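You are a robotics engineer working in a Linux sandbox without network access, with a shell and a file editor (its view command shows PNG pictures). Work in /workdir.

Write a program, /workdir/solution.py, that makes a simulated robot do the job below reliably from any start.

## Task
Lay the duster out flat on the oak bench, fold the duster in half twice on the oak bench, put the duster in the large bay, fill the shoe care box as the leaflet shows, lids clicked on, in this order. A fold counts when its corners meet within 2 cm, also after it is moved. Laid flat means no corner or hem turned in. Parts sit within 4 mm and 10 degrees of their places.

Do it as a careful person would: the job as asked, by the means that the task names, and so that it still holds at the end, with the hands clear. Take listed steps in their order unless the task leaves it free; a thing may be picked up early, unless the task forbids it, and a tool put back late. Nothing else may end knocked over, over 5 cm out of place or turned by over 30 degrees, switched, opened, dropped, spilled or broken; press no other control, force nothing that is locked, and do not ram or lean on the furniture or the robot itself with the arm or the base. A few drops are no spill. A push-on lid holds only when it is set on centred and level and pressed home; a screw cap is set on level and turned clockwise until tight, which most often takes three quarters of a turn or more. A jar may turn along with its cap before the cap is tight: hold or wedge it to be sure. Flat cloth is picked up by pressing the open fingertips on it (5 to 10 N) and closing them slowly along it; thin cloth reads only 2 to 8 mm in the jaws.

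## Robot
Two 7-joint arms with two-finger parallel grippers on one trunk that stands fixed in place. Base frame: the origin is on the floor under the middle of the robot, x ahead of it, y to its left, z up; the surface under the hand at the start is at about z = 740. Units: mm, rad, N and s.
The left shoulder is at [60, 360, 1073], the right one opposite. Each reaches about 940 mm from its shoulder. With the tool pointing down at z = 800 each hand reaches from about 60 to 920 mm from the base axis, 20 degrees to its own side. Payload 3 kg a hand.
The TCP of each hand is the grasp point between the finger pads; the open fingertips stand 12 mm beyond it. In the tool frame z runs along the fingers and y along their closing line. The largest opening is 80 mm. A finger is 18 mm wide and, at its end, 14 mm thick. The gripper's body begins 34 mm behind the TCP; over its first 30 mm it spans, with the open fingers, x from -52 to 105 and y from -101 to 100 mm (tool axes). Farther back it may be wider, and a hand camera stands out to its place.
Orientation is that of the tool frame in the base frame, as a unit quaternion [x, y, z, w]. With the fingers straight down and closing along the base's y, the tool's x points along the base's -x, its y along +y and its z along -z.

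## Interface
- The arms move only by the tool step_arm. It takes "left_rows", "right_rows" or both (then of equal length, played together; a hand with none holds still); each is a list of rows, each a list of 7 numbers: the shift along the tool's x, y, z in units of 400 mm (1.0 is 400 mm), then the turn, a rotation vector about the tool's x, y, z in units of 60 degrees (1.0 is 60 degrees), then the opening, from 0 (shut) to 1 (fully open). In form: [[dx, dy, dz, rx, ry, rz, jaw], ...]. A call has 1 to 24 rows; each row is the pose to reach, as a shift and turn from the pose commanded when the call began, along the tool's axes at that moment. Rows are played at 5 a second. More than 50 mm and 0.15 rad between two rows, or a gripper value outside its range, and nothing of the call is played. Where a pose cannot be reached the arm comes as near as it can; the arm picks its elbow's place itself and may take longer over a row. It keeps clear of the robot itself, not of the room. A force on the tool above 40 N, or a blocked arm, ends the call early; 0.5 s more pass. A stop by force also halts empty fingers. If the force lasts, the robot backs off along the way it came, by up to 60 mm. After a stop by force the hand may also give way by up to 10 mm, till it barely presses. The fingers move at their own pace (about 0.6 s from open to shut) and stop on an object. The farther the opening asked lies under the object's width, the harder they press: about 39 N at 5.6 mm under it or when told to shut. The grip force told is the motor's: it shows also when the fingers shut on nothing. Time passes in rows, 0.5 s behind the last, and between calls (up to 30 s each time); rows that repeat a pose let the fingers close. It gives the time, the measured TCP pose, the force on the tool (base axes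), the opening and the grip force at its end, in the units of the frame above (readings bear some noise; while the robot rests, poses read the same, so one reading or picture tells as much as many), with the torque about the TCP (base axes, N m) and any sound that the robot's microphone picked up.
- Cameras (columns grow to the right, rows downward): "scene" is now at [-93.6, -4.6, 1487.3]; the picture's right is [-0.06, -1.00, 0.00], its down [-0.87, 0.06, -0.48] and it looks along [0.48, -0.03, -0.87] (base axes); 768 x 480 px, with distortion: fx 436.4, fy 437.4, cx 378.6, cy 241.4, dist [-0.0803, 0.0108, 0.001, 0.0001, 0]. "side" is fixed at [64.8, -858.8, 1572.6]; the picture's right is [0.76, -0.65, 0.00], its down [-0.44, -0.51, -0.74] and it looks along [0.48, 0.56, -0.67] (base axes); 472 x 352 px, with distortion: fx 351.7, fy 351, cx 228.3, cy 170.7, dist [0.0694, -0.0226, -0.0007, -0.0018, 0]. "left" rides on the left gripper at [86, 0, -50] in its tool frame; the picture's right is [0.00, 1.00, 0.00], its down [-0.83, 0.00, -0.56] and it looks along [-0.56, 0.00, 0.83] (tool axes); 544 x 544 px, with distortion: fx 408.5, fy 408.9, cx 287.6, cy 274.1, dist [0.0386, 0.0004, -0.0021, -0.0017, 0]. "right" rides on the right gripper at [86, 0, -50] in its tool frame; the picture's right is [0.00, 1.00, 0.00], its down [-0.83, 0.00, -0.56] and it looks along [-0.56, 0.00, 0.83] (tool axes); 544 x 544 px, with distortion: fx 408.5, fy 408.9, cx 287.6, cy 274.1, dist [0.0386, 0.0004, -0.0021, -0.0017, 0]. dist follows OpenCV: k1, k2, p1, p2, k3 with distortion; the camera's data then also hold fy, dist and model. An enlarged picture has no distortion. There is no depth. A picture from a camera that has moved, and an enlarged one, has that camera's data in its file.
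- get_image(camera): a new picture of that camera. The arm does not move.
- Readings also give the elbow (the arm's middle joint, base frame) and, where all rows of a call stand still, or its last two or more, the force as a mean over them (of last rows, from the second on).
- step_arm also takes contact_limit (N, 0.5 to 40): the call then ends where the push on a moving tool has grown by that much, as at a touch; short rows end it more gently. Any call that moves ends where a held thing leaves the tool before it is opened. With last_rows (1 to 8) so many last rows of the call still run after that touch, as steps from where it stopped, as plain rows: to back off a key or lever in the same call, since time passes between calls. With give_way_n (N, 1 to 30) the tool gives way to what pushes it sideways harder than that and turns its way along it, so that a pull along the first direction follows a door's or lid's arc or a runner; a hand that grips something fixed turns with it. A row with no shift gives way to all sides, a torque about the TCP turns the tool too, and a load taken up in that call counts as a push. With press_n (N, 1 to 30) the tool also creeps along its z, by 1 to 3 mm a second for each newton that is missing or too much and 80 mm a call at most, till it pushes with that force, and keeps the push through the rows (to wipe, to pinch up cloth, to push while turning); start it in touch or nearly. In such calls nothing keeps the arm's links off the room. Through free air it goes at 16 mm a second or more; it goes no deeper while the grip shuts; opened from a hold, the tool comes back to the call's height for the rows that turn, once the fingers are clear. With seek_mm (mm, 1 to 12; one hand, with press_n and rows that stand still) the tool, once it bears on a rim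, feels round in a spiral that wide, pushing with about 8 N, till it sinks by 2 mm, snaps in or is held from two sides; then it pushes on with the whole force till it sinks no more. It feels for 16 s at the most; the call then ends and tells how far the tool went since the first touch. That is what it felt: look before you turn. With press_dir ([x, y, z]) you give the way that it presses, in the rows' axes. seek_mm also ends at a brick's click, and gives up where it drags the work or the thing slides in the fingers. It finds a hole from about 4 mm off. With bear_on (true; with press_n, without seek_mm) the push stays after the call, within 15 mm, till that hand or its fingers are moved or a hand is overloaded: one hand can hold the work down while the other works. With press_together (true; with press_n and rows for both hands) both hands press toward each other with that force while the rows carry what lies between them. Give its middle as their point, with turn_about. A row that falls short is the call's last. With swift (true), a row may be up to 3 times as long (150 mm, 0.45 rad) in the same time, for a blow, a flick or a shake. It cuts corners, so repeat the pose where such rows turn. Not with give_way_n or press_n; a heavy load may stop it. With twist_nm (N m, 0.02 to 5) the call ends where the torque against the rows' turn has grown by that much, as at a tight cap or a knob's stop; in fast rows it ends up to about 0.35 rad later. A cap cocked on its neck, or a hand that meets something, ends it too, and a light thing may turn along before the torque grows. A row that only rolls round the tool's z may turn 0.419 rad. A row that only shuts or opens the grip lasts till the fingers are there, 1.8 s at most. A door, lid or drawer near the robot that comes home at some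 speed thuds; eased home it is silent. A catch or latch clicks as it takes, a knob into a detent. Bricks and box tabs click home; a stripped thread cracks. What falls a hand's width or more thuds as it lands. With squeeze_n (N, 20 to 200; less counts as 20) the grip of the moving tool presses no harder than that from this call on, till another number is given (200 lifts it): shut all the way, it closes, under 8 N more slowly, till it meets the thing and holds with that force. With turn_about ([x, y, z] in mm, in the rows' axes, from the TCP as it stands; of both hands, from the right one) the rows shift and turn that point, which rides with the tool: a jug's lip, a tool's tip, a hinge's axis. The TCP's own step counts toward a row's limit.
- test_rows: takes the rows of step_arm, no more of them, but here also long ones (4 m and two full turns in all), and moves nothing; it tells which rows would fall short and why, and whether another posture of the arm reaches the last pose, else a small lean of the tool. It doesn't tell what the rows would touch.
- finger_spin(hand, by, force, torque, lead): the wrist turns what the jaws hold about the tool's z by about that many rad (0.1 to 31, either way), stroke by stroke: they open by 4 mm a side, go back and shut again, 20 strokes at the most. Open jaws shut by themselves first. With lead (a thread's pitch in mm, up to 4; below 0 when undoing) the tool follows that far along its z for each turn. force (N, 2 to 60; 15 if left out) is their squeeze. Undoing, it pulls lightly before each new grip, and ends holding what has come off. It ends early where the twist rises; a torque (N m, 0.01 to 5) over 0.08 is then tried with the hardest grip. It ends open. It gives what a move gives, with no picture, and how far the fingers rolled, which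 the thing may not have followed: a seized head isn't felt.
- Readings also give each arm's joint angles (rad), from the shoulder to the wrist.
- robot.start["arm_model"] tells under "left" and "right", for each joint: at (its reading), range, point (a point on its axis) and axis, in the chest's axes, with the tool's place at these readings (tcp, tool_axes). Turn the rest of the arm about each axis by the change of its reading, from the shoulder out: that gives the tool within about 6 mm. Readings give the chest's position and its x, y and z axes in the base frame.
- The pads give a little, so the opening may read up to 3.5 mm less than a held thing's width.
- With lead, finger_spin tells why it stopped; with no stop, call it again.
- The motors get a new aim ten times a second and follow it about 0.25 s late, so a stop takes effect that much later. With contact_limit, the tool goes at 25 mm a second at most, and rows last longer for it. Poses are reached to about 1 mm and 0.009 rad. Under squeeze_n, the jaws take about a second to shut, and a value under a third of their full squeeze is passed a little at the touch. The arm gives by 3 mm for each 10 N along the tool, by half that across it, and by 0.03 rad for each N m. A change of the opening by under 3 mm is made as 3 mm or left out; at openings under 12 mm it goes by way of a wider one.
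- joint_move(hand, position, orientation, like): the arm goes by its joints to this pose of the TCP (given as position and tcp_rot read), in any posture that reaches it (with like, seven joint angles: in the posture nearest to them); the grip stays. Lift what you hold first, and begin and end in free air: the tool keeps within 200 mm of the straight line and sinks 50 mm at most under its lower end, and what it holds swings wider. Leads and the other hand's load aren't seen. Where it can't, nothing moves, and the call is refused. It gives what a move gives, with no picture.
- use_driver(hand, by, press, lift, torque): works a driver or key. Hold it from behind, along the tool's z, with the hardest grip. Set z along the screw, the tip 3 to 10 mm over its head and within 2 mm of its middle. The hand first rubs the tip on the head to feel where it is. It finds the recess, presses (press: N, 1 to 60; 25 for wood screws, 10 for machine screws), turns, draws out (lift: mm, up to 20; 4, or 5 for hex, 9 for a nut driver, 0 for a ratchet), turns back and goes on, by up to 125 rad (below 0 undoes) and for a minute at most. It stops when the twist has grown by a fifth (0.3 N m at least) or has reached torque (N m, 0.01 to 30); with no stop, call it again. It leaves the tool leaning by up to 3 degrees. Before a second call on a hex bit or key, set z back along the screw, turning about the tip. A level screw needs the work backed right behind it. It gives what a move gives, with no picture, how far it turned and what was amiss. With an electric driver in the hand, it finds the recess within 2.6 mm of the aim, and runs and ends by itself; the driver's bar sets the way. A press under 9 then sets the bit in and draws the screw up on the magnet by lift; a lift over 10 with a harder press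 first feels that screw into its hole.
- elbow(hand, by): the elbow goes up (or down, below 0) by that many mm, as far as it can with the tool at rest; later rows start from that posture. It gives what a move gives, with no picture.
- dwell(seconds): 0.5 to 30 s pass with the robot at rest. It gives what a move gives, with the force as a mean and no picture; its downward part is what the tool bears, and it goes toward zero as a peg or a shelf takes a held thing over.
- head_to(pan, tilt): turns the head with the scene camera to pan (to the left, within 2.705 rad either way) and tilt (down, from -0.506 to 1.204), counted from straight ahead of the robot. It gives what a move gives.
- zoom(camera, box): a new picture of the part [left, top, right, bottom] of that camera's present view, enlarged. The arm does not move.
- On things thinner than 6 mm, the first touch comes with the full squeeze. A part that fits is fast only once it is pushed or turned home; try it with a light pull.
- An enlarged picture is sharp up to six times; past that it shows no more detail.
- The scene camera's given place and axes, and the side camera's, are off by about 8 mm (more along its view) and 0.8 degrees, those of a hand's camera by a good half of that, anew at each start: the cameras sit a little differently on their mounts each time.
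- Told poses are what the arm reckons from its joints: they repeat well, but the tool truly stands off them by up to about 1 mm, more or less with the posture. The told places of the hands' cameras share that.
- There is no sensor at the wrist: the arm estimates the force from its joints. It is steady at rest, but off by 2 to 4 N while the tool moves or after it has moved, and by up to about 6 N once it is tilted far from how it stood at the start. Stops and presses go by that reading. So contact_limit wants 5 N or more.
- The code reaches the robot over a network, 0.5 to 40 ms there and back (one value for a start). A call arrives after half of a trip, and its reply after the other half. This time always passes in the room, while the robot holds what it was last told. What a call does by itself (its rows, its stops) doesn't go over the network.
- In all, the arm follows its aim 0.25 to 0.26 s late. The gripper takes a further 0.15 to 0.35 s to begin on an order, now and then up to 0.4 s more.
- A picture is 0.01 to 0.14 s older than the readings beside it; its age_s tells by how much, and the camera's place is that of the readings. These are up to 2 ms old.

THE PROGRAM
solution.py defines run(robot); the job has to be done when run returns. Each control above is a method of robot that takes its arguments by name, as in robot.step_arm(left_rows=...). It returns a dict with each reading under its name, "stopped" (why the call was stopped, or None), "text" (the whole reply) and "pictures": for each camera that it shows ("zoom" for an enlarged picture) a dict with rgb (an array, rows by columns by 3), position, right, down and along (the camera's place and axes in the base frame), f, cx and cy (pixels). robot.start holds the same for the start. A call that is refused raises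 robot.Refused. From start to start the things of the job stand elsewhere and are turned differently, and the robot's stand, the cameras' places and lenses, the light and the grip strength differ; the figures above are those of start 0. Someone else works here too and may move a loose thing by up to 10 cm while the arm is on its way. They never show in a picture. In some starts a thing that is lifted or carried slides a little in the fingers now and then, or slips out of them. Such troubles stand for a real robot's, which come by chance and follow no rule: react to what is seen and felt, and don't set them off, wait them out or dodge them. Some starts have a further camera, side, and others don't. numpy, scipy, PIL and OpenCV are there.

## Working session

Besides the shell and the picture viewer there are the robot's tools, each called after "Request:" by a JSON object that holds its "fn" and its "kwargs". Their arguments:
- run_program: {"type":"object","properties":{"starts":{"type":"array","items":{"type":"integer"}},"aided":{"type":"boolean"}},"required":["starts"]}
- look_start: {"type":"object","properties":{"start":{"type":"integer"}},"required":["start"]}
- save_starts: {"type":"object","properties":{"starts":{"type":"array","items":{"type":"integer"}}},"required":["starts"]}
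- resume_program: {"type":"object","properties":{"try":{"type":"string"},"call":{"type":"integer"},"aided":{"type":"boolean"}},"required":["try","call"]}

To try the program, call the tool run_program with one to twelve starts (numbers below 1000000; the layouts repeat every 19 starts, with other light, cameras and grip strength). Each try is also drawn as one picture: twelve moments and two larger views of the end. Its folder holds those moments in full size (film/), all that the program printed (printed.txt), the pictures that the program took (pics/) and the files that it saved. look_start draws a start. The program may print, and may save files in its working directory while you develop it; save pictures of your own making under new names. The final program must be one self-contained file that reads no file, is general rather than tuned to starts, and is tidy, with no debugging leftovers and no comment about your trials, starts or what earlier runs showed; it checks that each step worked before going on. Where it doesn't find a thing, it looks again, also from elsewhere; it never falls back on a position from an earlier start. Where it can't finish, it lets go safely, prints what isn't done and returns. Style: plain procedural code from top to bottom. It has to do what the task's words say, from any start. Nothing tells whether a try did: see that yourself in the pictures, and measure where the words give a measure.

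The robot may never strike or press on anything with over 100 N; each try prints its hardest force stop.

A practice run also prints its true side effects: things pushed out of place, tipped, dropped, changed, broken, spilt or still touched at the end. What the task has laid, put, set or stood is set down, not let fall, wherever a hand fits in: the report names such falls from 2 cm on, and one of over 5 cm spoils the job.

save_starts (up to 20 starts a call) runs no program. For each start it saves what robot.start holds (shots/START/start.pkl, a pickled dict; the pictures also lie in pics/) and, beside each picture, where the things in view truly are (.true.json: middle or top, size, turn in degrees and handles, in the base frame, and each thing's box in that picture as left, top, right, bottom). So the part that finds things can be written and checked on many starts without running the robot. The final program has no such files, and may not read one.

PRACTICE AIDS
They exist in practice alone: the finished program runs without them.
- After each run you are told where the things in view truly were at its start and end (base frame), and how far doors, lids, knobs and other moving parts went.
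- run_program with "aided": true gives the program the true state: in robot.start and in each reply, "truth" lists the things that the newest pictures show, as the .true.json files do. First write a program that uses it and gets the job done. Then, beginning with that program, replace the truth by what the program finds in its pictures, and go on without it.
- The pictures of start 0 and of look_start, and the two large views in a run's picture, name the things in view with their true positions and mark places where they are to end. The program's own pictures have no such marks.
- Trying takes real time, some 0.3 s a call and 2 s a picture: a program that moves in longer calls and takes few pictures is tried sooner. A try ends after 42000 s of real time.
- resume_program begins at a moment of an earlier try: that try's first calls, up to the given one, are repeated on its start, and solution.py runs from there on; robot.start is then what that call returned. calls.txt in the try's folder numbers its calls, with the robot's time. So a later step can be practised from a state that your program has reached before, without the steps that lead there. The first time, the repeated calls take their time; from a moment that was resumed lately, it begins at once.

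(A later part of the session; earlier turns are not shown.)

Request:
{"fn": "run_program", "kwargs": {"starts": [532,533,534,535,536,537,538,539,541,543,544,547], "aided": true}}

```text
start 532: the program ran to its end; ended at 839 s after 595 calls; force stops 0; side effects: none; picture: runs/071_start532/film.png
truly, at the start (base frame, mm): duster middle [439.0, -38.0, 758.0], its own corners [[504.0, -127.0, 757.0], [449.0, -74.0, 741.0], [364.0, -21.0, 741.0], [402.0, -136.0, 746.0]], 27% lying open; oak bench top [645.0, -62.0, 740.0], turned -90.0 degrees; large bay top [488.0, -406.0, 748.0], turned -96.0 degrees; shoe care box middle [550.0, -413.0, 758.0], turned -96.0 degrees; polish tin middle [471.0, 247.0, 755.0], turned -94.0 degrees; polish tin middle [482.0, 397.0, 755.0], turned -94.0 degrees; polish tin middle [476.0, 322.0, 755.0], turned -94.0 degrees; polish dauber middle [692.0, 326.0, 790.0], turned -94.0 degrees; polish dauber middle [697.0, 386.0, 790.0], turned -94.0 degrees; shining brush middle [631.0, 270.0, 763.0], turned -94.0 degrees; polish lid middle [561.0, 315.0, 750.0], turned -94.0 degrees; polish lid middle [556.0, 241.0, 750.0], turned -94.0 degrees; polish lid middle [567.0, 390.0, 750.0], turned -94.0 degrees; shoe care leaflet middle [775.0, -62.0, 873.0], turned -90.0 degrees; polish tray middle [576.0, 314.0, 756.0], turned -94.0 degrees
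truly, at the end (base frame, mm): duster middle [491.0, -408.0, 752.0], its own corners [[433.0, -329.0, 751.0], [431.0, -335.0, 749.0], [428.0, -333.0, 754.0], [427.0, -334.0, 749.0]], 26% lying open; oak bench top [645.0, -62.0, 740.0], turned -90.0 degrees; large bay top [489.0, -406.0, 748.0], turned -95.0 degrees; shoe care box middle [551.0, -412.0, 758.0], turned -95.0 degrees; polish tin middle [630.0, -354.0, 758.0], turned -89.0 degrees; polish tin middle [624.0, -419.0, 758.0], turned -89.0 degrees; polish tin middle [617.0, -486.0, 758.0], turned -89.0 degrees; polish dauber middle [693.0, -342.0, 793.0], turned -79.0 degrees; polish dauber middle [677.0, -508.0, 793.0], turned -93.0 degrees; shining brush middle [686.0, -427.0, 766.0], turned -96.0 degrees; polish lid middle [630.0, -354.0, 767.0], turned -90.0 degrees; polish lid middle [624.0, -419.0, 767.0], turned -89.0 degrees; polish lid middle [617.0, -486.0, 767.0], turned -91.0 degrees; polish tray middle [576.0, 314.0, 756.0], turned -94.0 degrees; yellow t-shirt middle [742.0, 549.0, 772.0], its own corners (two of the hem, then the upper outer ends) [[821.0, 553.0, 741.0], [749.0, 545.0, 741.0], [693.0, 647.0, 741.0], [797.0, 472.0, 741.0]], the middle of its top edge [658.0, 571.0, 745.0], 20% lying open

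start 533: the program ran to its end; ended at 683 s after 484 calls; force stops 0; side effects: none; picture: runs/071_start533/film.png
truly, at the start (base frame, mm): duster middle [539.0, -138.0, 758.0], its own corners [[604.0, -227.0, 757.0], [549.0, -174.0, 741.0], [464.0, -121.0, 741.0], [502.0, -236.0, 746.0]], 27% lying open; oak bench top [745.0, -162.0, 740.0], turned -90.0 degrees; large bay top [546.0, -499.0, 748.0], turned -82.0 degrees; shoe care box middle [608.0, -490.0, 758.0], turned -82.0 degrees; polish tin middle [563.0, 116.0, 755.0], turned -91.0 degrees; polish tin middle [564.0, 266.0, 755.0], turned -91.0 degrees; polish tin middle [564.0, 191.0, 755.0], turned -91.0 degrees; polish dauber middle [779.0, 209.0, 790.0], turned -91.0 degrees; polish dauber middle [779.0, 269.0, 790.0], turned -91.0 degrees; shining brush middle [721.0, 149.0, 763.0], turned -91.0 degrees; polish lid middle [649.0, 190.0, 750.0], turned -91.0 degrees; polish lid middle [648.0, 115.0, 750.0], turned -91.0 degrees; polish lid middle [649.0, 265.0, 750.0], turned -91.0 degrees; polish tray middle [664.0, 190.0, 756.0], turned -91.0 degrees; shoe care leaflet middle [884.0, -172.0, 873.0], turned -92.0 degrees
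truly, at the end (base frame, mm): duster middle [542.0, -501.0, 752.0], its own corners [[461.0, -449.0, 751.0], [461.0, -446.0, 749.0], [461.0, -445.0, 754.0], [464.0, -446.0, 753.0]], 25% lying open; oak bench top [745.0, -162.0, 740.0], turned -90.0 degrees; large bay top [546.0, -499.0, 748.0], turned -82.0 degrees; shoe care box middle [608.0, -490.0, 758.0], turned -82.0 degrees; polish tin middle [671.0, -414.0, 758.0], turned -80.0 degrees; polish tin middle [679.0, -479.0, 758.0], turned -71.0 degrees; polish tin middle [690.0, -545.0, 758.0], turned -76.0 degrees; polish dauber middle [729.0, -389.0, 793.0], turned -90.0 degrees; polish dauber middle [753.0, -553.0, 793.0], turned -91.0 degrees; shining brush middle [742.0, -469.0, 766.0], turned -81.0 degrees; polish lid middle [671.0, -414.0, 767.0], turned -72.0 degrees; polish lid middle [679.0, -479.0, 767.0], turned -72.0 degrees; polish lid middle [690.0, -545.0, 767.0], turned -71.0 degrees; polish tray middle [664.0, 189.0, 756.0], turned -91.0 degrees

start 534: the program ran to its end; ended at 474 s after 377 calls; force stops 0; side effects: none; picture: runs/071_start534/film.png
truly, at the start (base frame, mm): duster middle [539.0, 62.0, 758.0], its own corners [[604.0, -27.0, 757.0], [549.0, 26.0, 741.0], [464.0, 79.0, 741.0], [502.0, -36.0, 746.0]], 27% lying open; oak bench top [745.0, 38.0, 740.0], turned -90.0 degrees; large bay top [617.0, -260.0, 748.0], turned -98.0 degrees; shoe care box middle [679.0, -268.0, 758.0], turned -98.0 degrees; polish tin middle [560.0, 293.0, 755.0], turned -90.0 degrees; polish tin middle [560.0, 443.0, 755.0], turned -90.0 degrees; polish tin middle [560.0, 368.0, 755.0], turned -90.0 degrees; polish dauber middle [775.0, 388.0, 790.0], turned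 -90.0 degrees; polish dauber middle [775.0, 448.0, 790.0], turned -90.0 degrees; shining brush middle [718.0, 328.0, 763.0], turned -90.0 degrees; polish lid middle [645.0, 368.0, 750.0], turned -90.0 degrees; polish lid middle [645.0, 293.0, 750.0], turned -90.0 degrees; polish lid middle [645.0, 443.0, 750.0], turned -90.0 degrees; shoe care leaflet middle [875.0, 38.0, 873.0], turned -90.0 degrees; polish tray middle [660.0, 368.0, 756.0], turned -90.0 degrees
truly, at the end (base frame, mm): duster middle [619.0, -261.0, 752.0], its own corners [[557.0, -182.0, 750.0], [557.0, -186.0, 749.0], [559.0, -184.0, 755.0], [563.0, -182.0, 753.0]], 26% lying open; oak bench top [745.0, 38.0, 740.0], turned -90.0 degrees; large bay top [617.0, -260.0, 748.0], turned -98.0 degrees; shoe care box middle [679.0, -268.0, 758.0], turned -98.0 degrees; polish tin middle [759.0, -211.0, 759.0], turned -93.0 degrees; polish tin middle [750.0, -277.0, 759.0], turned -86.0 degrees; polish tin middle [560.0, 368.0, 755.0], turned -90.0 degrees; polish dauber middle [775.0, 388.0, 790.0], turned -90.0 degrees; polish dauber middle [775.0, 448.0, 790.0], turned -90.0 degrees; shining brush middle [718.0, 328.0, 763.0], turned -90.0 degrees; polish lid middle [645.0, 368.0, 750.0], turned -90.0 degrees; polish lid middle [645.0, 293.0, 750.0], turned -90.0 degrees; polish lid middle [643.0, 440.0, 750.0], turned -90.0 degrees; polish tray middle [660.0, 368.0, 756.0], turned -90.0 degrees

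start 535: the program ran to its end; ended at 706 s after 514 calls; force stops 0; side effects: none; picture: runs/071_start535/film.png
truly, at the start (base frame, mm): duster middle [539.0, -38.0, 758.0], its own corners [[604.0, -127.0, 757.0], [549.0, -74.0, 741.0], [464.0, -21.0, 741.0], [502.0, -136.0, 746.0]], 27% lying open; oak bench top [745.0, -62.0, 740.0], turned -90.0 degrees; large bay top [568.0, -354.0, 748.0], turned -105.0 degrees; shoe care box middle [629.0, -370.0, 758.0], turned -105.0 degrees; polish tin middle [574.0, 218.0, 755.0], turned -91.0 degrees; polish tin middle [576.0, 368.0, 755.0], turned -91.0 degrees; polish tin middle [575.0, 293.0, 755.0], turned -91.0 degrees; polish dauber middle [790.0, 310.0, 790.0], turned -91.0 degrees; polish dauber middle [791.0, 370.0, 790.0], turned -91.0 degrees; shining brush middle [733.0, 251.0, 763.0], turned -91.0 degrees; polish lid middle [660.0, 292.0, 750.0], turned -91.0 degrees; polish lid middle [659.0, 217.0, 750.0], turned -91.0 degrees; polish lid middle [661.0, 367.0, 750.0], turned -91.0 degrees; polish tray middle [675.0, 292.0, 756.0], turned -91.0 degrees; shoe care leaflet middle [875.0, -62.0, 873.0], turned -90.0 degrees
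truly, at the end (base frame, mm): duster middle [579.0, -341.0, 751.0], its own corners [[535.0, -249.0, 751.0], [533.0, -261.0, 749.0], [522.0, -264.0, 756.0], [536.0, -249.0, 753.0]], 28% lying open; oak bench top [745.0, -62.0, 740.0], turned -90.0 degrees; large bay top [570.0, -353.0, 748.0], turned -105.0 degrees; shoe care box middle [630.0, -369.0, 758.0], turned -105.0 degrees; polish tin middle [717.0, -322.0, 758.0], turned -94.0 degrees; polish tin middle [701.0, -386.0, 758.0], turned -95.0 degrees; polish tin middle [684.0, -451.0, 758.0], turned -75.0 degrees; polish dauber middle [780.0, -322.0, 793.0], turned -86.0 degrees; polish dauber middle [739.0, -483.0, 793.0], turned -91.0 degrees; shining brush middle [760.0, -404.0, 766.0], turned -105.0 degrees; polish lid middle [717.0, -322.0, 767.0], turned -96.0 degrees; polish lid middle [701.0, -386.0, 767.0], turned -95.0 degrees; polish lid middle [684.0, -451.0, 767.0], turned -95.0 degrees; polish tray middle [675.0, 292.0, 756.0], turned -91.0 degrees

start 536: the program ran to its end; ended at 561 s after 447 calls; force stops 0; side effects: none; picture: runs/071_start536/film.png
truly, at the start (base frame, mm): duster middle [489.0, 12.0, 758.0], its own corners [[554.0, -77.0, 757.0], [499.0, -24.0, 741.0], [414.0, 29.0, 741.0], [452.0, -86.0, 746.0]], 27% lying open; oak bench top [695.0, -12.0, 740.0], turned -90.0 degrees; large bay top [537.0, -342.0, 748.0], turned -97.0 degrees; shoe care box middle [599.0, -350.0, 758.0], turned -97.0 degrees; polish tin middle [510.0, 244.0, 755.0], turned -90.0 degrees; polish tin middle [510.0, 394.0, 755.0], turned -90.0 degrees; polish tin middle [510.0, 319.0, 755.0], turned -90.0 degrees; polish dauber middle [725.0, 339.0, 790.0],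 turned -90.0 degrees; polish dauber middle [725.0, 399.0, 790.0], turned -90.0 degrees; shining brush middle [668.0, 279.0, 763.0], turned -90.0 degrees; polish lid middle [595.0, 319.0, 750.0], turned -90.0 degrees; polish lid middle [595.0, 244.0, 750.0], turned -90.0 degrees; polish lid middle [595.0, 394.0, 750.0], turned -90.0 degrees; polish tray middle [610.0, 319.0, 756.0], turned -90.0 degrees; shoe care leaflet middle [825.0, -12.0, 873.0], turned -90.0 degrees
truly, at the end (base frame, mm): duster middle [538.0, -340.0, 752.0], its own corners [[484.0, -253.0, 750.0], [478.0, -266.0, 749.0], [477.0, -267.0, 750.0], [495.0, -253.0, 752.0]], 27% lying open; oak bench top [695.0, -12.0, 740.0], turned -90.0 degrees; large bay top [537.0, -342.0, 748.0], turned -97.0 degrees; shoe care box middle [599.0, -350.0, 758.0], turned -97.0 degrees; polish tin middle [679.0, -294.0, 759.0], turned -85.0 degrees; polish tin middle [671.0, -359.0, 759.0], turned -81.0 degrees; polish tin middle [662.0, -424.0, 759.0], turned -85.0 degrees; polish dauber middle [725.0, 339.0, 790.0], turned -90.0 degrees; polish dauber middle [725.0, 399.0, 790.0], turned -90.0 degrees; shining brush middle [668.0, 279.0, 763.0], turned -90.0 degrees; polish lid middle [679.0, -294.0, 767.0], turned -85.0 degrees; polish lid middle [604.0, 242.0, 750.0], turned -84.0 degrees; polish lid middle [595.0, 394.0, 750.0], turned -90.0 degrees; polish tray middle [610.0, 319.0, 756.0], turned -90.0 degrees

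start 537: the program ran to its end; ended at 687 s after 491 calls; force stops 1, the hardest at 40 N; side effects: none; picture: runs/071_start537/film.png
truly, at the start (base frame, mm): duster middle [489.0, 62.0, 758.0], its own corners [[554.0, -27.0, 757.0], [499.0, 26.0, 741.0], [414.0, 79.0, 741.0], [452.0, -36.0, 746.0]], 27% lying open; oak bench top [695.0, 38.0, 740.0], turned -90.0 degrees; large bay top [540.0, -304.0, 748.0], turned -97.0 degrees; shoe care box middle [602.0, -312.0, 758.0], turned -97.0 degrees; polish tin middle [507.0, 316.0, 755.0], turned -95.0 degrees; polish tin middle [520.0, 466.0, 755.0], turned -95.0 degrees; polish tin middle [513.0, 391.0, 755.0], turned -95.0 degrees; polish dauber middle [729.0, 392.0, 790.0], turned -95.0 degrees; polish dauber middle [735.0, 452.0, 790.0], turned -95.0 degrees; shining brush middle [667.0, 337.0, 763.0], turned -95.0 degrees; polish lid middle [598.0, 383.0, 750.0], turned -95.0 degrees; polish lid middle [592.0, 309.0, 750.0], turned -95.0 degrees; polish lid middle [605.0, 458.0, 750.0], turned -95.0 degrees; polish tray middle [613.0, 382.0, 756.0], turned -95.0 degrees; shoe care leaflet middle [825.0, 38.0, 873.0], turned -90.0 degrees
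truly, at the end (base frame, mm): duster middle [540.0, -304.0, 752.0], its own corners [[472.0, -229.0, 751.0], [473.0, -231.0, 749.0], [487.0, -227.0, 753.0], [491.0, -223.0, 752.0]], 27% lying open; oak bench top [695.0, 38.0, 740.0], turned -90.0 degrees; large bay top [540.0, -304.0, 748.0], turned -97.0 degrees; shoe care box middle [602.0, -312.0, 758.0], turned -97.0 degrees; polish tin middle [683.0, -255.0, 758.0], turned -95.0 degrees; polish tin middle [673.0, -320.0, 758.0], turned -95.0 degrees; polish tin middle [665.0, -386.0, 758.0], turned -93.0 degrees; polish dauber middle [745.0, -246.0, 793.0], turned -67.0 degrees; polish dauber middle [725.0, -411.0, 793.0], turned -95.0 degrees; shining brush middle [734.0, -329.0, 766.0], turned -97.0 degrees; polish lid middle [683.0, -255.0, 767.0], turned -93.0 degrees; polish lid middle [673.0, -320.0, 767.0], turned -94.0 degrees; polish lid middle [665.0, -386.0, 767.0], turned -96.0 degrees; polish tray middle [614.0, 378.0, 756.0], turned -96.0 degrees

start 538: the program ran to its end; ended at 988 s after 715 calls; force stops 0; side effects: none; picture: runs/071_start538/film.png
truly, at the start (base frame, mm): duster middle [439.0, 12.0, 758.0], its own corners [[504.0, -77.0, 757.0], [449.0, -24.0, 741.0], [364.0, 29.0, 741.0], [402.0, -86.0, 746.0]], 27% lying open; oak bench top [645.0, -12.0, 740.0], turned -90.0 degrees; large bay top [481.0, -314.0, 748.0], turned -121.0 degrees; shoe care box middle [535.0, -346.0, 758.0], turned -121.0 degrees; polish tin middle [474.0, 269.0, 755.0], turned -90.0 degrees; polish tin middle [473.0, 419.0, 755.0], turned -90.0 degrees; polish tin middle [473.0, 344.0, 755.0], turned -90.0 degrees; polish dauber middle [688.0, 366.0, 790.0], turned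 -90.0 degrees; polish dauber middle [688.0, 426.0, 790.0], turned -90.0 degrees; shining brush middle [632.0, 305.0, 763.0], turned -90.0 degrees; polish lid middle [558.0, 344.0, 750.0], turned -90.0 degrees; polish lid middle [559.0, 269.0, 750.0], turned -90.0 degrees; polish lid middle [558.0, 419.0, 750.0], turned -90.0 degrees; polish tray middle [573.0, 345.0, 756.0], turned -90.0 degrees; shoe care leaflet middle [775.0, -12.0, 873.0], turned -90.0 degrees
truly, at the end (base frame, mm): duster middle [481.0, -319.0, 752.0], its own corners [[454.0, -223.0, 750.0], [451.0, -225.0, 749.0], [450.0, -225.0, 751.0], [465.0, -225.0, 752.0]], 27% lying open; oak bench top [645.0, -12.0, 740.0], turned -90.0 degrees; large bay top [483.0, -316.0, 748.0], turned -120.0 degrees; shoe care box middle [537.0, -348.0, 758.0], turned -120.0 degrees; polish tin middle [632.0, -327.0, 758.0], turned -109.0 degrees; polish tin middle [600.0, -384.0, 758.0], turned -107.0 degrees; polish tin middle [566.0, -440.0, 758.0], turned -91.0 degrees; polish dauber middle [688.0, 366.0, 790.0], turned -89.0 degrees; polish dauber middle [688.0, 426.0, 790.0], turned -89.0 degrees; shining brush middle [540.0, 38.0, 758.0], turned -119.0 degrees; polish lid middle [632.0, -327.0, 767.0], turned -108.0 degrees; polish lid middle [600.0, -384.0, 767.0], turned -114.0 degrees; polish lid middle [566.0, -440.0, 767.0], turned -107.0 degrees; polish tray middle [573.0, 345.0, 756.0], turned -89.0 degrees; yellow t-shirt middle [742.0, 599.0, 772.0], its own corners (two of the hem, then the upper outer ends) [[821.0, 603.0, 741.0], [749.0, 595.0, 741.0], [693.0, 698.0, 741.0], [796.0, 522.0, 741.0]], the middle of its top edge [658.0, 622.0, 745.0], 20% lying open

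start 539: the program ran to its end; ended at 733 s after 509 calls; force stops 0; side effects: none; picture: runs/071_start539/film.png
truly, at the start (base frame, mm): duster middle [439.0, -38.0, 758.0], its own corners [[504.0, -127.0, 757.0], [449.0, -74.0, 741.0], [364.0, -21.0, 741.0], [402.0, -136.0, 746.0]], 27% lying open; oak bench top [645.0, -62.0, 740.0], turned -90.0 degrees; large bay top [466.0, -317.0, 748.0], turned -117.0 degrees; shoe care box middle [522.0, -345.0, 758.0], turned -117.0 degrees; polish tin middle [493.0, 231.0, 755.0], turned -91.0 degrees; polish tin middle [494.0, 381.0, 755.0], turned -91.0 degrees; polish tin middle [493.0, 306.0, 755.0], turned -91.0 degrees; polish dauber middle [709.0, 324.0, 790.0], turned -91.0 degrees; polish dauber middle [709.0, 384.0, 790.0], turned -91.0 degrees; shining brush middle [651.0, 264.0, 763.0], turned -91.0 degrees; polish lid middle [578.0, 305.0, 750.0], turned -91.0 degrees; polish lid middle [578.0, 230.0, 750.0], turned -91.0 degrees; polish lid middle [579.0, 380.0, 750.0], turned -91.0 degrees; polish tray middle [593.0, 305.0, 756.0], turned -91.0 degrees; shoe care leaflet middle [781.0, -58.0, 873.0], turned -90.0 degrees
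truly, at the end (base frame, mm): duster middle [472.0, -310.0, 752.0], its own corners [[441.0, -217.0, 750.0], [446.0, -218.0, 749.0], [439.0, -217.0, 753.0], [442.0, -217.0, 752.0]], 26% lying open; oak bench top [645.0, -62.0, 740.0], turned -90.0 degrees; large bay top [467.0, -318.0, 748.0], turned -117.0 degrees; shoe care box middle [523.0, -346.0, 758.0], turned -117.0 degrees; polish tin middle [617.0, -321.0, 758.0], turned -105.0 degrees; polish tin middle [586.0, -378.0, 758.0], turned -109.0 degrees; polish tin middle [557.0, -438.0, 758.0], turned -107.0 degrees; polish dauber middle [680.0, -334.0, 793.0], turned -90.0 degrees; polish dauber middle [604.0, -481.0, 793.0], turned -91.0 degrees; shining brush middle [643.0, -408.0, 766.0], turned -116.0 degrees; polish lid middle [617.0, -321.0, 767.0], turned -106.0 degrees; polish lid middle [586.0, -378.0, 767.0], turned -106.0 degrees; polish lid middle [557.0, -438.0, 767.0], turned -107.0 degrees; polish tray middle [593.0, 305.0, 756.0], turned -91.0 degrees; yellow t-shirt middle [742.0, 549.0, 772.0], its own corners (two of the hem, then the upper outer ends) [[821.0, 553.0, 741.0], [749.0, 545.0, 741.0], [693.0, 648.0, 741.0], [796.0, 472.0, 741.0]], the middle of its top edge [658.0, 572.0, 745.0], 20% lying open

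start 541: the program ran to its end; ended at 674 s after 468 calls; force stops 0; side effects: none; picture: runs/071_start541/film.png
truly, at the start (base frame, mm): duster middle [489.0, 62.0, 758.0], its own corners [[554.0, -27.0, 757.0], [499.0, 26.0, 741.0], [414.0, 79.0, 741.0], [452.0, -36.0, 746.0]], 27% lying open; oak bench top [695.0, 38.0, 740.0], turned -90.0 degrees; large bay top [555.0, -264.0, 748.0], turned -121.0 degrees; shoe care box middle [609.0, -296.0, 758.0], turned -121.0 degrees; polish tin middle [538.0, 334.0, 755.0], turned -93.0 degrees; polish tin middle [546.0, 484.0, 755.0], turned -93.0 degrees; polish tin middle [542.0, 409.0, 755.0], turned -93.0 degrees; polish dauber middle [758.0, 418.0, 790.0], turned -93.0 degrees; polish dauber middle [761.0, 478.0, 790.0], turned -93.0 degrees; shining brush middle [698.0, 361.0, 763.0], turned -93.0 degrees; polish lid middle [627.0, 405.0, 750.0], turned -93.0 degrees; polish lid middle [623.0, 330.0, 750.0], turned -93.0 degrees; polish lid middle [631.0, 480.0, 750.0], turned -93.0 degrees; polish tray middle [642.0, 404.0, 756.0], turned -93.0 degrees; shoe care leaflet middle [835.0, 43.0, 873.0], turned -90.0 degrees
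truly, at the end (base frame, mm): duster middle [562.0, -257.0, 751.0], its own corners [[536.0, -163.0, 749.0], [535.0, -169.0, 749.0], [530.0, -166.0, 754.0], [540.0, -160.0, 754.0]], 27% lying open; oak bench top [695.0, 38.0, 740.0], turned -90.0 degrees; large bay top [555.0, -264.0, 748.0], turned -121.0 degrees; shoe care box middle [609.0, -296.0, 758.0], turned -121.0 degrees; polish tin middle [705.0, -275.0, 758.0], turned -112.0 degrees; polish tin middle [671.0, -331.0, 758.0], turned -109.0 degrees; polish tin middle [639.0, -389.0, 758.0], turned -114.0 degrees; polish dauber middle [768.0, -293.0, 793.0], turned -85.0 degrees; polish dauber middle [681.0, -436.0, 793.0], turned -92.0 degrees; shining brush middle [726.0, -364.0, 766.0], turned -120.0 degrees; polish lid middle [705.0, -275.0, 767.0], turned -113.0 degrees; polish lid middle [671.0, -331.0, 767.0], turned -118.0 degrees; polish lid middle [639.0, -389.0, 767.0], turned -118.0 degrees; polish tray middle [642.0, 400.0, 756.0], turned -94.0 degrees

start 543: the program ran to its end; ended at 685 s after 489 calls; force stops 0; side effects: none; picture: runs/071_start543/film.png
truly, at the start (base frame, mm): duster middle [439.0, -88.0, 758.0], its own corners [[504.0, -177.0, 757.0], [449.0, -124.0, 741.0], [364.0, -71.0, 741.0], [402.0, -186.0, 746.0]], 27% lying open; oak bench top [645.0, -112.0, 740.0], turned -90.0 degrees; large bay top [478.0, -354.0, 748.0], turned -117.0 degrees; shoe care box middle [534.0, -382.0, 758.0], turned -117.0 degrees; polish tin middle [478.0, 170.0, 755.0], turned -87.0 degrees; polish tin middle [470.0, 319.0, 755.0], turned -87.0 degrees; polish tin middle [474.0, 244.0, 755.0], turned -87.0 degrees; polish dauber middle [688.0, 275.0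, 790.0], turned -87.0 degrees; polish dauber middle [685.0, 335.0, 790.0], turned -87.0 degrees; shining brush middle [634.0, 213.0, 763.0], turned -87.0 degrees; polish lid middle [559.0, 249.0, 750.0], turned -87.0 degrees; polish lid middle [563.0, 174.0, 750.0], turned -87.0 degrees; polish lid middle [555.0, 324.0, 750.0], turned -87.0 degrees; polish tray middle [574.0, 250.0, 756.0], turned -87.0 degrees; shoe care leaflet middle [775.0, -112.0, 873.0], turned -90.0 degrees; yellow t-shirt middle [742.0, 499.0, 772.0], its own corners (two of the hem, then the upper outer ends) [[821.0, 503.0, 741.0], [749.0, 495.0, 741.0], [693.0, 597.0, 741.0], [797.0, 422.0, 741.0]], the middle of its top edge [658.0, 521.0, 745.0], 20% lying open
truly, at the end (base frame, mm): duster middle [477.0, -362.0, 752.0], its own corners [[454.0, -264.0, 753.0], [453.0, -268.0, 749.0], [431.0, -280.0, 749.0], [459.0, -265.0, 754.0]], 27% lying open; oak bench top [645.0, -112.0, 740.0], turned -90.0 degrees; large bay top [479.0, -354.0, 748.0], turned -117.0 degrees; shoe care box middle [534.0, -382.0, 758.0], turned -117.0 degrees; polish tin middle [630.0, -356.0, 758.0], turned -103.0 degrees; polish tin middle [600.0, -415.0, 758.0], turned -104.0 degrees; polish tin middle [569.0, -474.0, 758.0], turned -96.0 degrees; polish dauber middle [691.0, -370.0, 793.0], turned -81.0 degrees; polish dauber middle [615.0, -517.0, 793.0], turned -87.0 degrees; shining brush middle [654.0, -442.0, 766.0], turned -117.0 degrees; polish lid middle [630.0, -356.0, 767.0], turned -103.0 degrees; polish lid middle [600.0, -415.0, 767.0], turned -102.0 degrees; polish lid middle [569.0, -474.0, 767.0], turned -101.0 degrees; polish tray middle [574.0, 250.0, 756.0], turned -87.0 degrees; yellow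 t-shirt middle [742.0, 499.0, 772.0], its own corners (two of the hem, then the upper outer ends) [[821.0, 503.0, 741.0], [749.0, 495.0, 741.0], [693.0, 597.0, 741.0], [797.0, 422.0, 741.0]], the middle of its top edge [658.0, 521.0, 745.0], 20% lying open; shoe care leaflet middle [775.0, -112.0, 873.0], turned -90.0 degrees

start 544: the program ran to its end; ended at 657 s after 466 calls; force stops 0; side effects: none; picture: runs/071_start544/film.png
truly, at the start (base frame, mm): duster middle [439.0, -138.0, 758.0], its own corners [[504.0, -227.0, 757.0], [449.0, -174.0, 741.0], [364.0, -121.0, 741.0], [402.0, -236.0, 746.0]], 27% lying open; oak bench top [645.0, -162.0, 740.0], turned -90.0 degrees; large bay top [458.0, -450.0, 748.0], turned -115.0 degrees; shoe care box middle [515.0, -475.0, 758.0], turned -115.0 degrees; polish tin middle [458.0, 122.0, 755.0], turned -94.0 degrees; polish tin middle [469.0, 272.0, 755.0], turned -94.0 degrees; polish tin middle [464.0, 197.0, 755.0], turned -94.0 degrees; polish dauber middle [680.0, 201.0, 790.0], turned -94.0 degrees; polish dauber middle [684.0, 261.0, 790.0], turned -94.0 degrees; shining brush middle [618.0, 145.0, 763.0], turned -94.0 degrees; polish lid middle [549.0, 190.0, 750.0], turned -94.0 degrees; polish lid middle [543.0, 116.0, 750.0], turned -94.0 degrees; polish lid middle [554.0, 265.0, 750.0], turned -94.0 degrees; shoe care leaflet middle [788.0, -174.0, 873.0], turned -92.0 degrees; polish tray middle [563.0, 189.0, 756.0], turned -94.0 degrees
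truly, at the end (base frame, mm): duster middle [466.0, -443.0, 752.0], its own corners [[445.0, -349.0, 750.0], [453.0, -351.0, 749.0], [430.0, -350.0, 753.0], [439.0, -349.0, 749.0]], 27% lying open; oak bench top [645.0, -162.0, 740.0], turned -90.0 degrees; large bay top [459.0, -450.0, 748.0], turned -115.0 degrees; shoe care box middle [515.0, -476.0, 758.0], turned -115.0 degrees; polish tin middle [610.0, -445.0, 758.0], turned -108.0 degrees; polish tin middle [581.0, -505.0, 758.0], turned -106.0 degrees; polish tin middle [554.0, -566.0, 758.0], turned -107.0 degrees; polish dauber middle [672.0, -455.0, 793.0], turned -95.0 degrees; polish dauber middle [602.0, -607.0, 793.0], turned -94.0 degrees; shining brush middle [639.0, -530.0, 766.0], turned -114.0 degrees; polish lid middle [610.0, -445.0, 767.0], turned -108.0 degrees; polish lid middle [581.0, -505.0, 767.0], turned -108.0 degrees; polish lid middle [554.0, -566.0, 767.0], turned -107.0 degrees; yellow t-shirt middle [742.0, 449.0, 772.0], its own corners (two of the hem, then the upper outer ends) [[821.0, 453.0, 741.0], [749.0, 445.0, 741.0], [693.0, 548.0, 741.0], [797.0, 372.0, 741.0]], the middle of its top edge [658.0, 472.0, 745.0], 20% lying open; polish tray middle [563.0, 189.0, 756.0], turned -94.0 degrees; shoe care leaflet middle [788.0, -174.0, 873.0], turned -92.0 degrees

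start 547: the program ran to its end; ended at 655 s after 455 calls; force stops 1, the hardest at 40 N; side effects: none; picture: runs/071_start547/film.png
truly, at the start (base frame, mm): duster middle [589.0, 12.0, 758.0], its own corners [[654.0, -77.0, 757.0], [599.0, -23.0, 741.0], [514.0, 29.0, 741.0], [552.0, -86.0, 746.0]], 27% lying open; oak bench top [795.0, -12.0, 740.0], turned -90.0 degrees; large bay top [605.0, -251.0, 748.0], turned -112.0 degrees; shoe care box middle [664.0, -274.0, 758.0], turned -112.0 degrees; polish tin middle [608.0, 295.0, 755.0], turned -98.0 degrees; polish tin middle [629.0, 443.0, 755.0], turned -98.0 degrees; polish tin middle [619.0, 369.0, 755.0], turned -98.0 degrees; polish dauber middle [835.0, 359.0, 790.0], turned -98.0 degrees; polish dauber middle [843.0, 418.0, 790.0], turned -98.0 degrees; shining brush middle [770.0, 307.0, 763.0], turned -98.0 degrees; polish lid middle [703.0, 357.0, 750.0], turned -98.0 degrees; polish lid middle [692.0, 283.0, 750.0], turned -98.0 degrees; polish lid middle [713.0, 431.0, 750.0], turned -98.0 degrees; polish tray middle [718.0, 355.0, 756.0], turned -98.0 degrees; shoe care leaflet middle [936.0, -15.0, 873.0], turned -90.0 degrees
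truly, at the end (base frame, mm): duster middle [618.0, -258.0, 752.0], its own corners [[580.0, -165.0, 751.0], [586.0, -165.0, 749.0], [593.0, -167.0, 751.0], [616.0, -159.0, 752.0]], 27% lying open; oak bench top [795.0, -12.0, 740.0], turned -90.0 degrees; large bay top [606.0, -251.0, 748.0], turned -112.0 degrees; shoe care box middle [664.0, -274.0, 758.0], turned -112.0 degrees; polish tin middle [756.0, -239.0, 758.0], turned -108.0 degrees; polish tin middle [731.0, -300.0, 758.0], turned -109.0 degrees; polish tin middle [708.0, -361.0, 758.0], turned -109.0 degrees; polish dauber middle [818.0, -247.0, 793.0], turned -116.0 degrees; polish dauber middle [757.0, -401.0, 793.0], turned -98.0 degrees; shining brush middle [790.0, -324.0, 766.0], turned -112.0 degrees; polish lid middle [756.0, -239.0, 767.0], turned -109.0 degrees; polish lid middle [731.0, -300.0, 767.0], turned -109.0 degrees; polish lid middle [708.0, -361.0, 767.0], turned -108.0 degrees; polish tray middle [718.0, 355.0, 756.0], turned -98.0 degrees
```

```bash
cd /workdir; python3 tmp/g2.py 071 | cut -c1-360; python3 tmp/g4.py 071
```

```text
532 0 L[-1,7,12] R[1,4,6] | LAN:19 [-18,-7],[-4,-5],[-7,-8] | pr4.2 | REG:20 [-20,-1],[-6,-2],[-8,-5] | LAN:21 [-21,1],[-7,-2],[-9,-4] | S22 [-20,-8],[-5,-4],[-6,-8] y205 | p5.1 | bay8 [-6,-2],[-4,-5],[-5,-7] | PRINT All done.
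533 1 L[5,11,12] R[-1,-3,1] | LAN:15 [-2,-1],[9,4],[10,8] | pr6.8 | REG:9 [-4,0],[3,0],[4,4] | LAN:9 [-4,2],[2,1],[4,3] | S9 [-3,0],[3,1],[4,5] y202 | p4.1 | bay5 [3,1],[4,2],[2,4] | PRINT All done.
534 2 L[3,9,11] R[0,-4,2] | LAN:13 [-7,-1],[3,2],[4,6] | pr4.3 | REG:14 [-8,1],[2,3],[5,5] | LAN:14 [-9,2],[3,3],[5,5] | S14 [-9,-2],[3,4],[3,7] y202 | p5.1 | bay8 [-4,1],[-2,2],[1,6] | PRINT Stopped: the cream tin does not go into its place | PRINT Not done: the cream tin, the black lid, the brown lid, the cream
535 3 L[6,17,13] R[5,0,3] | LAN:15 [-13,-1],[-12,-6],[1,0] | pr3.4 | REG:17 [-13,2],[-13,-3],[2,1] | LAN:17 [-13,2],[-15,-3],[1,0] | S17 [-13,0],[-14,-5],[1,0] y189 | p4.7 | bay22 [-12,1],[-19,-9],[-1,0] | PRINT All done.
536 4 L[5,11,13] R[-2,-4,0] | LAN:21 [-13,-5],[-11,-5],[0,12] | pr3.6 | REG:21 [-14,-4],[-11,-4],[1,11] | LAN:21 [-14,-1],[-11,-1],[3,12] | S21 [-14,-3],[-11,-3],[1,12] y189 | p1.9 | bay23 [-14,-5],[-15,-6],[1,11] | PRINT Stopped: the brown lid does not go into its place | PRINT Not done: the brown lid, the cream lid, the brown brush, the cre
537 5 L[5,6,12] R[1,-1,1] | LAN:37 [-10,0],[10,13],[21,20] | pr4.8 | REG:37 [-10,1],[11,13],[24,15] | LAN:37 [-12,1],[6,12],[22,16] | S38 [-12,-4],[1,13],[16,21] y197 | p3.1 | bay21 [-2,0],[4,15],[9,18] | PRINT All done.
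538 6 L[-2,2,12] R[4,-15,0] | LAN:26 [-12,-4],[-9,-8],[7,12] | pr3.9 | REG:25 [-13,-3],[-7,-5],[8,11] | LAN:25 [-13,-2],[-7,-4],[8,11] | S26 [-13,-6],[-6,-5],[6,12] y191 | p3.4 | bay15 [-3,-2],[-4,-2],[5,10] | PRINT Stopped: the brown brush does not go into its place | PRINT Not done: the brown brush, the cream dauber, the black dauber
539 7 L[2,10,12] R[-1,-1,1] | LAN:9 [-3,2],[4,-1],[5,2] | pr6.8 | REG:8 [-5,3],[0,-1],[1,1] | LAN:7 [-3,3],[-1,-2],[1,0] | S7 [-4,3],[0,-1],[1,1] y200 | p4.4 | bay9 [1,5],[-1,-3],[0,0] | PRINT All done.
541 8 L[6,10,4] R[2,1,2] | LAN:16 [-6,5],[-5,-5],[9,2] | pr3.8 | REG:17 [-7,5],[-4,-2],[10,2] | LAN:18 [-9,5],[-6,-2],[9,2] | S18 [-10,3],[-5,-3],[8,4] y192 | p4.1 | bay12 [-5,1],[-6,-4],[5,2] | PRINT All done.
543 9 L[5,11,13] R[1,-5,0] | LAN:23 [-14,-8],[-9,-7],[3,7] | pr6.3 | REG:23 [-15,-6],[-9,-5],[4,7] | LAN:21 [-14,-6],[-10,-4],[3,7] | S21 [-14,-6],[-11,-5],[3,7] y181 | p0.00 | p0.00 | p0.00 | p3.1 | bay33 [-4,2],[-25,-13],[2,6] | PRINT All done.
544 10 L[8,16,13] R[1,-2,1] | LAN:26 [-3,10],[-10,-15],[-2,-5] | pr7.8 | REG:30 [-4,8],[-15,-20],[-2,-7] | LAN:32 [2,9],[-25,-7],[-7,-4] | S29 [-4,8],[-14,-18],[-3,-7] y212 | p3.5 | bay24 [2,9],[-7,-13],[-2,-5] | PRINT All done.
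547 11 L[5,16,14] R[2,1,2] | LAN:41 [1,7],[12,17],[28,30] | pr5.4 | REG:41 [2,7],[18,18],[33,25] | LAN:42 [2,6],[19,17],[35,23] | S41 [1,6],[16,20],[31,27] y189 | p3.0 | bay37 [2,6],[3,13],[19,31] | PRINT All done.
  st     M   Lx   Ly   Rx   Ry  top  dT   dB   z3   z2   Tx   Ty  B-2x B-2y  2x   2y  spr  oL   oR
 538  -0.2   -2    2    4  -15   0.3  14   20   39   38  -12   -4  -16  -20    7   12   26  4.8  4.1
 539   0.7    2   10   -1   -1   1.0   3    7   45   46   -3    2   -1   -3    5    2    9  4.0  6.4
 543  -0.2    5   11    1   -5   1.3  13   21   30   30  -14   -8  -12  -14    3    7   23  4.0  3.2
 536   0.6    5   11   -2   -4   1.3   8   13   32   36  -13   -5  -11  -17    0   12   21  4.1  4.3
 534   2.3    3    9    0   -4   3.0   4    5   41   41   -7   -1   -1   -4    4    6   13  4.0  4.8
 533   2.5    5   11   -1   -3   3.5   1    7   41   40   -2   -1   -1   -4   10    8   15  4.4  5.1
 537   2.3    5    6    1   -1   3.8   1   20   48   39  -10    0  -11   -7   21   20   37  3.8  3.6
 547   2.4    5   16    2    1   4.2  -2   18   50   24    1    7  -16  -13   28   30   41  4.4  5.4
 544   2.7    8   16    1   -2   5.0   3   14   45   53   -3   10   -8  -10   -2   -5   26  3.9  5.9
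 535   2.6    6   17    5    0   5.3   9   17   35   37  -13   -1  -13   -6    1    0   15  3.7  4.7
 532  10.9   -1    7    1    4  10.9  18    4   34   52  -18   -7    3    3   -7   -8   19  4.0  5.3
 541   9.2    6   10    2    1  11.2   2   18   43   39   -6    5  -14   -7    9    2   16  3.6  3.8
```

```bash
cd /workdir; for k in 534 536 538; do echo == $k; grep -n -A14 -E "===== \[(tin,cream|lid,brown|brush)" runs/071_start$k/log.txt | awk -v k=$k '1' | tail -15 | cut -c1-190; done
```

```text
== 534
93:216|314 ===== [tin,cream]
94-216|314 grip left [tin,cream] [30.0,0.00,0] 1.0
95-219|318 seen tin 10 0 score 0.48 moved [-2.3,-4.8,0.00,0.00] true-est [-79.0,-72.2,6.5] tilt 0
96-221|319 seen tin 4 0 score 0.41 moved [-1.9,-0.12,0.00,0.00] true-est [-77.1,-72.0,6.5] tilt 0
97-222|320 gripped 63.4 [0.50,0.04,4.6]
98-228|325 grip left [tin,cream] [40.0,0.00,0] 2.9
99-231|328 seen tin 10 0 score 0.47 moved [3.1,-2.5,0.00,0.00] true-est [-82.1,-69.7,6.5] tilt 0
100-233|329 seen tin 4 0 score 0.46 moved [-3.5,0.19,0.00,0.00] true-est [-78.6,-69.8,6.5] tilt 0
101-235|332 gripped 55.0 [-0.36,0.04,0.04]
102-241|337 grip left [tin,cream] [65.0,0.00,0] 3.1
103-244|341 seen tin 10 0 score 0.50 moved [0.50,-1.1,0.00,0.00] true-est [-82.6,-68.6,6.5] tilt 0
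104-246|342 seen tin 4 0 score 0.45 moved [-2.5,0.81,0.00,0.00] true-est [-80.1,-69.4,6.5] tilt 0
105-248|345 gripped 55.2 [-0.46,-0.09,0.04]
106-254|351 grip left [tin,cream] [70.0,0.00,0] 3.1
107-257|356 seen tin 10 0 score 0.50 moved [-2.5,1.6,0.00,0.00] true-est [-80.1,-70.2,6.5] tilt 0
== 536
140:297|421 ===== [lid,brown]
141-297|421 grip left [lid,brown] [40.0,0.00,0] 2.5
142-300|424 heights 755.0 [0.38,0.43,0.51,0.75,0.84,0.73,0.52,0.42,0.43,0.38,0.34,0.26,0.29]
143-300|424 seen lid 10 0 score 0.79 moved [0.25,-0.56,0.00,0.00] true-est [-0.66,1.5,0.00] tilt 0
144-302|426 seen lid 4 0 score 0.77 moved [-0.06,0.38,0.00,0.00] true-est [-0.60,1.2,0.00] tilt 0
145-303|427 gripped 67.2 [1.1,-0.45,7.0]
146-309|432 grip left [lid,brown] [40.0,0.00,0] 1.8
147-312|436 seen lid 10 0 score 0.79 moved [-0.69,0.44,0.00,0.00] true-est [0.03,1.1,0.00] tilt 0
148-314|438 seen lid 4 0 score 0.77 moved [0.19,0.00,0.00,0.00] true-est [-0.16,1.1,0.00] tilt 0
149-315|439 gripped 67.2 [-0.17,0.51,7.0]
150-321|444 grip left [lid,brown] [40.0,0.00,0] 3.3
151-324|448 seen lid 10 0 score 0.79 moved [0.12,-0.19,0.00,0.00] true-est [-0.10,1.3,0.00] tilt 0
152-326|449 seen lid 4 0 score 0.76 moved [0.50,0.00,0.00,0.00] true-est [-0.60,1.3,0.00] tilt 0
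153-327|450 gripped 67.2 [0.50,-0.00,7.1]
154-333|455 grip left [lid,brown] [40.0,0.00,0] 1.3
== 538
197:397|570 ===== [brush,brown]
198-397|570 grip left [brush,brown] [89.6,0,0] -3.0
199-400|574 seen brush 10 0 score 0.72 moved [1.6,3.1,0.00,0.41] true-est [1.3,0.68,0.00] tilt 0
200-402|576 seen brush 4 0 score 0.73 moved [0.19,0.50,0.00,0.00] true-est [1.1,0.18,0.00] tilt 0
201-404|579 gripped 37.5 [0.54,0.48,-0.40]
202-407|584 set down [0.20,0.10,0.00] [1.6,1.5,4.1] 37.5
203-411|592 untwisted left [-0.02,-0.27,-0.03,2.3,-0.01,1.1,-0.04]
204-412|592 grip right [brush,brown] [90.1,0,0] 14.1
205-415|597 seen brush 10 0 score 0.61 moved [-0.75,4.4,0.00,0.95] true-est [1.7,-3.6,0.00] tilt 0
206-417|598 seen brush 4 0 score 0.74 moved [0.19,1.0,0.00,0.00] true-est [1.5,-4.6,0.00] tilt 0
207-419|602 gripped 37.5 [-0.21,0.74,-1.0]
208-421|606 place 200 score 0.43 moved [0.19,-1.2,0.00,0.54] true-est [-1.7,-2.8]
209-423|607 AIM brush [0.58,-0.98,0.60] tilt 0 side 1.3
210-425|611 lowered [0.58,-0.62,11.8] [-0.70,-0.20,0.60]
211-428|614 lowered [-0.36,0.01,11.3] [-0.20,-1.0,2.3]
```

```bash
cd /workdir && wc -l src/*.py dev/hook.py dev/y1.py && cat dev/build.sh && cat dev/y1.py
```

```text
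  207 src/a_core.py
  146 src/b_see.py
  389 src/c_find.py
  171 src/d_outline.py
  408 src/d_work.py
  303 src/e_parts.py
   40 src/f_run.py
  109 dev/hook.py
    1 dev/y1.py
 1774 total
#!/bin/bash
# usage: dev/build.sh [extra experiment file]
cd /workdir; cat src/[a-z]_*.py dev/hook.py $@ > solution.py; python3 -m py_compile solution.py && echo built
STARTS = [532, 533, 534, 535, 536, 537, 538, 539, 541, 543, 544, 547]
```

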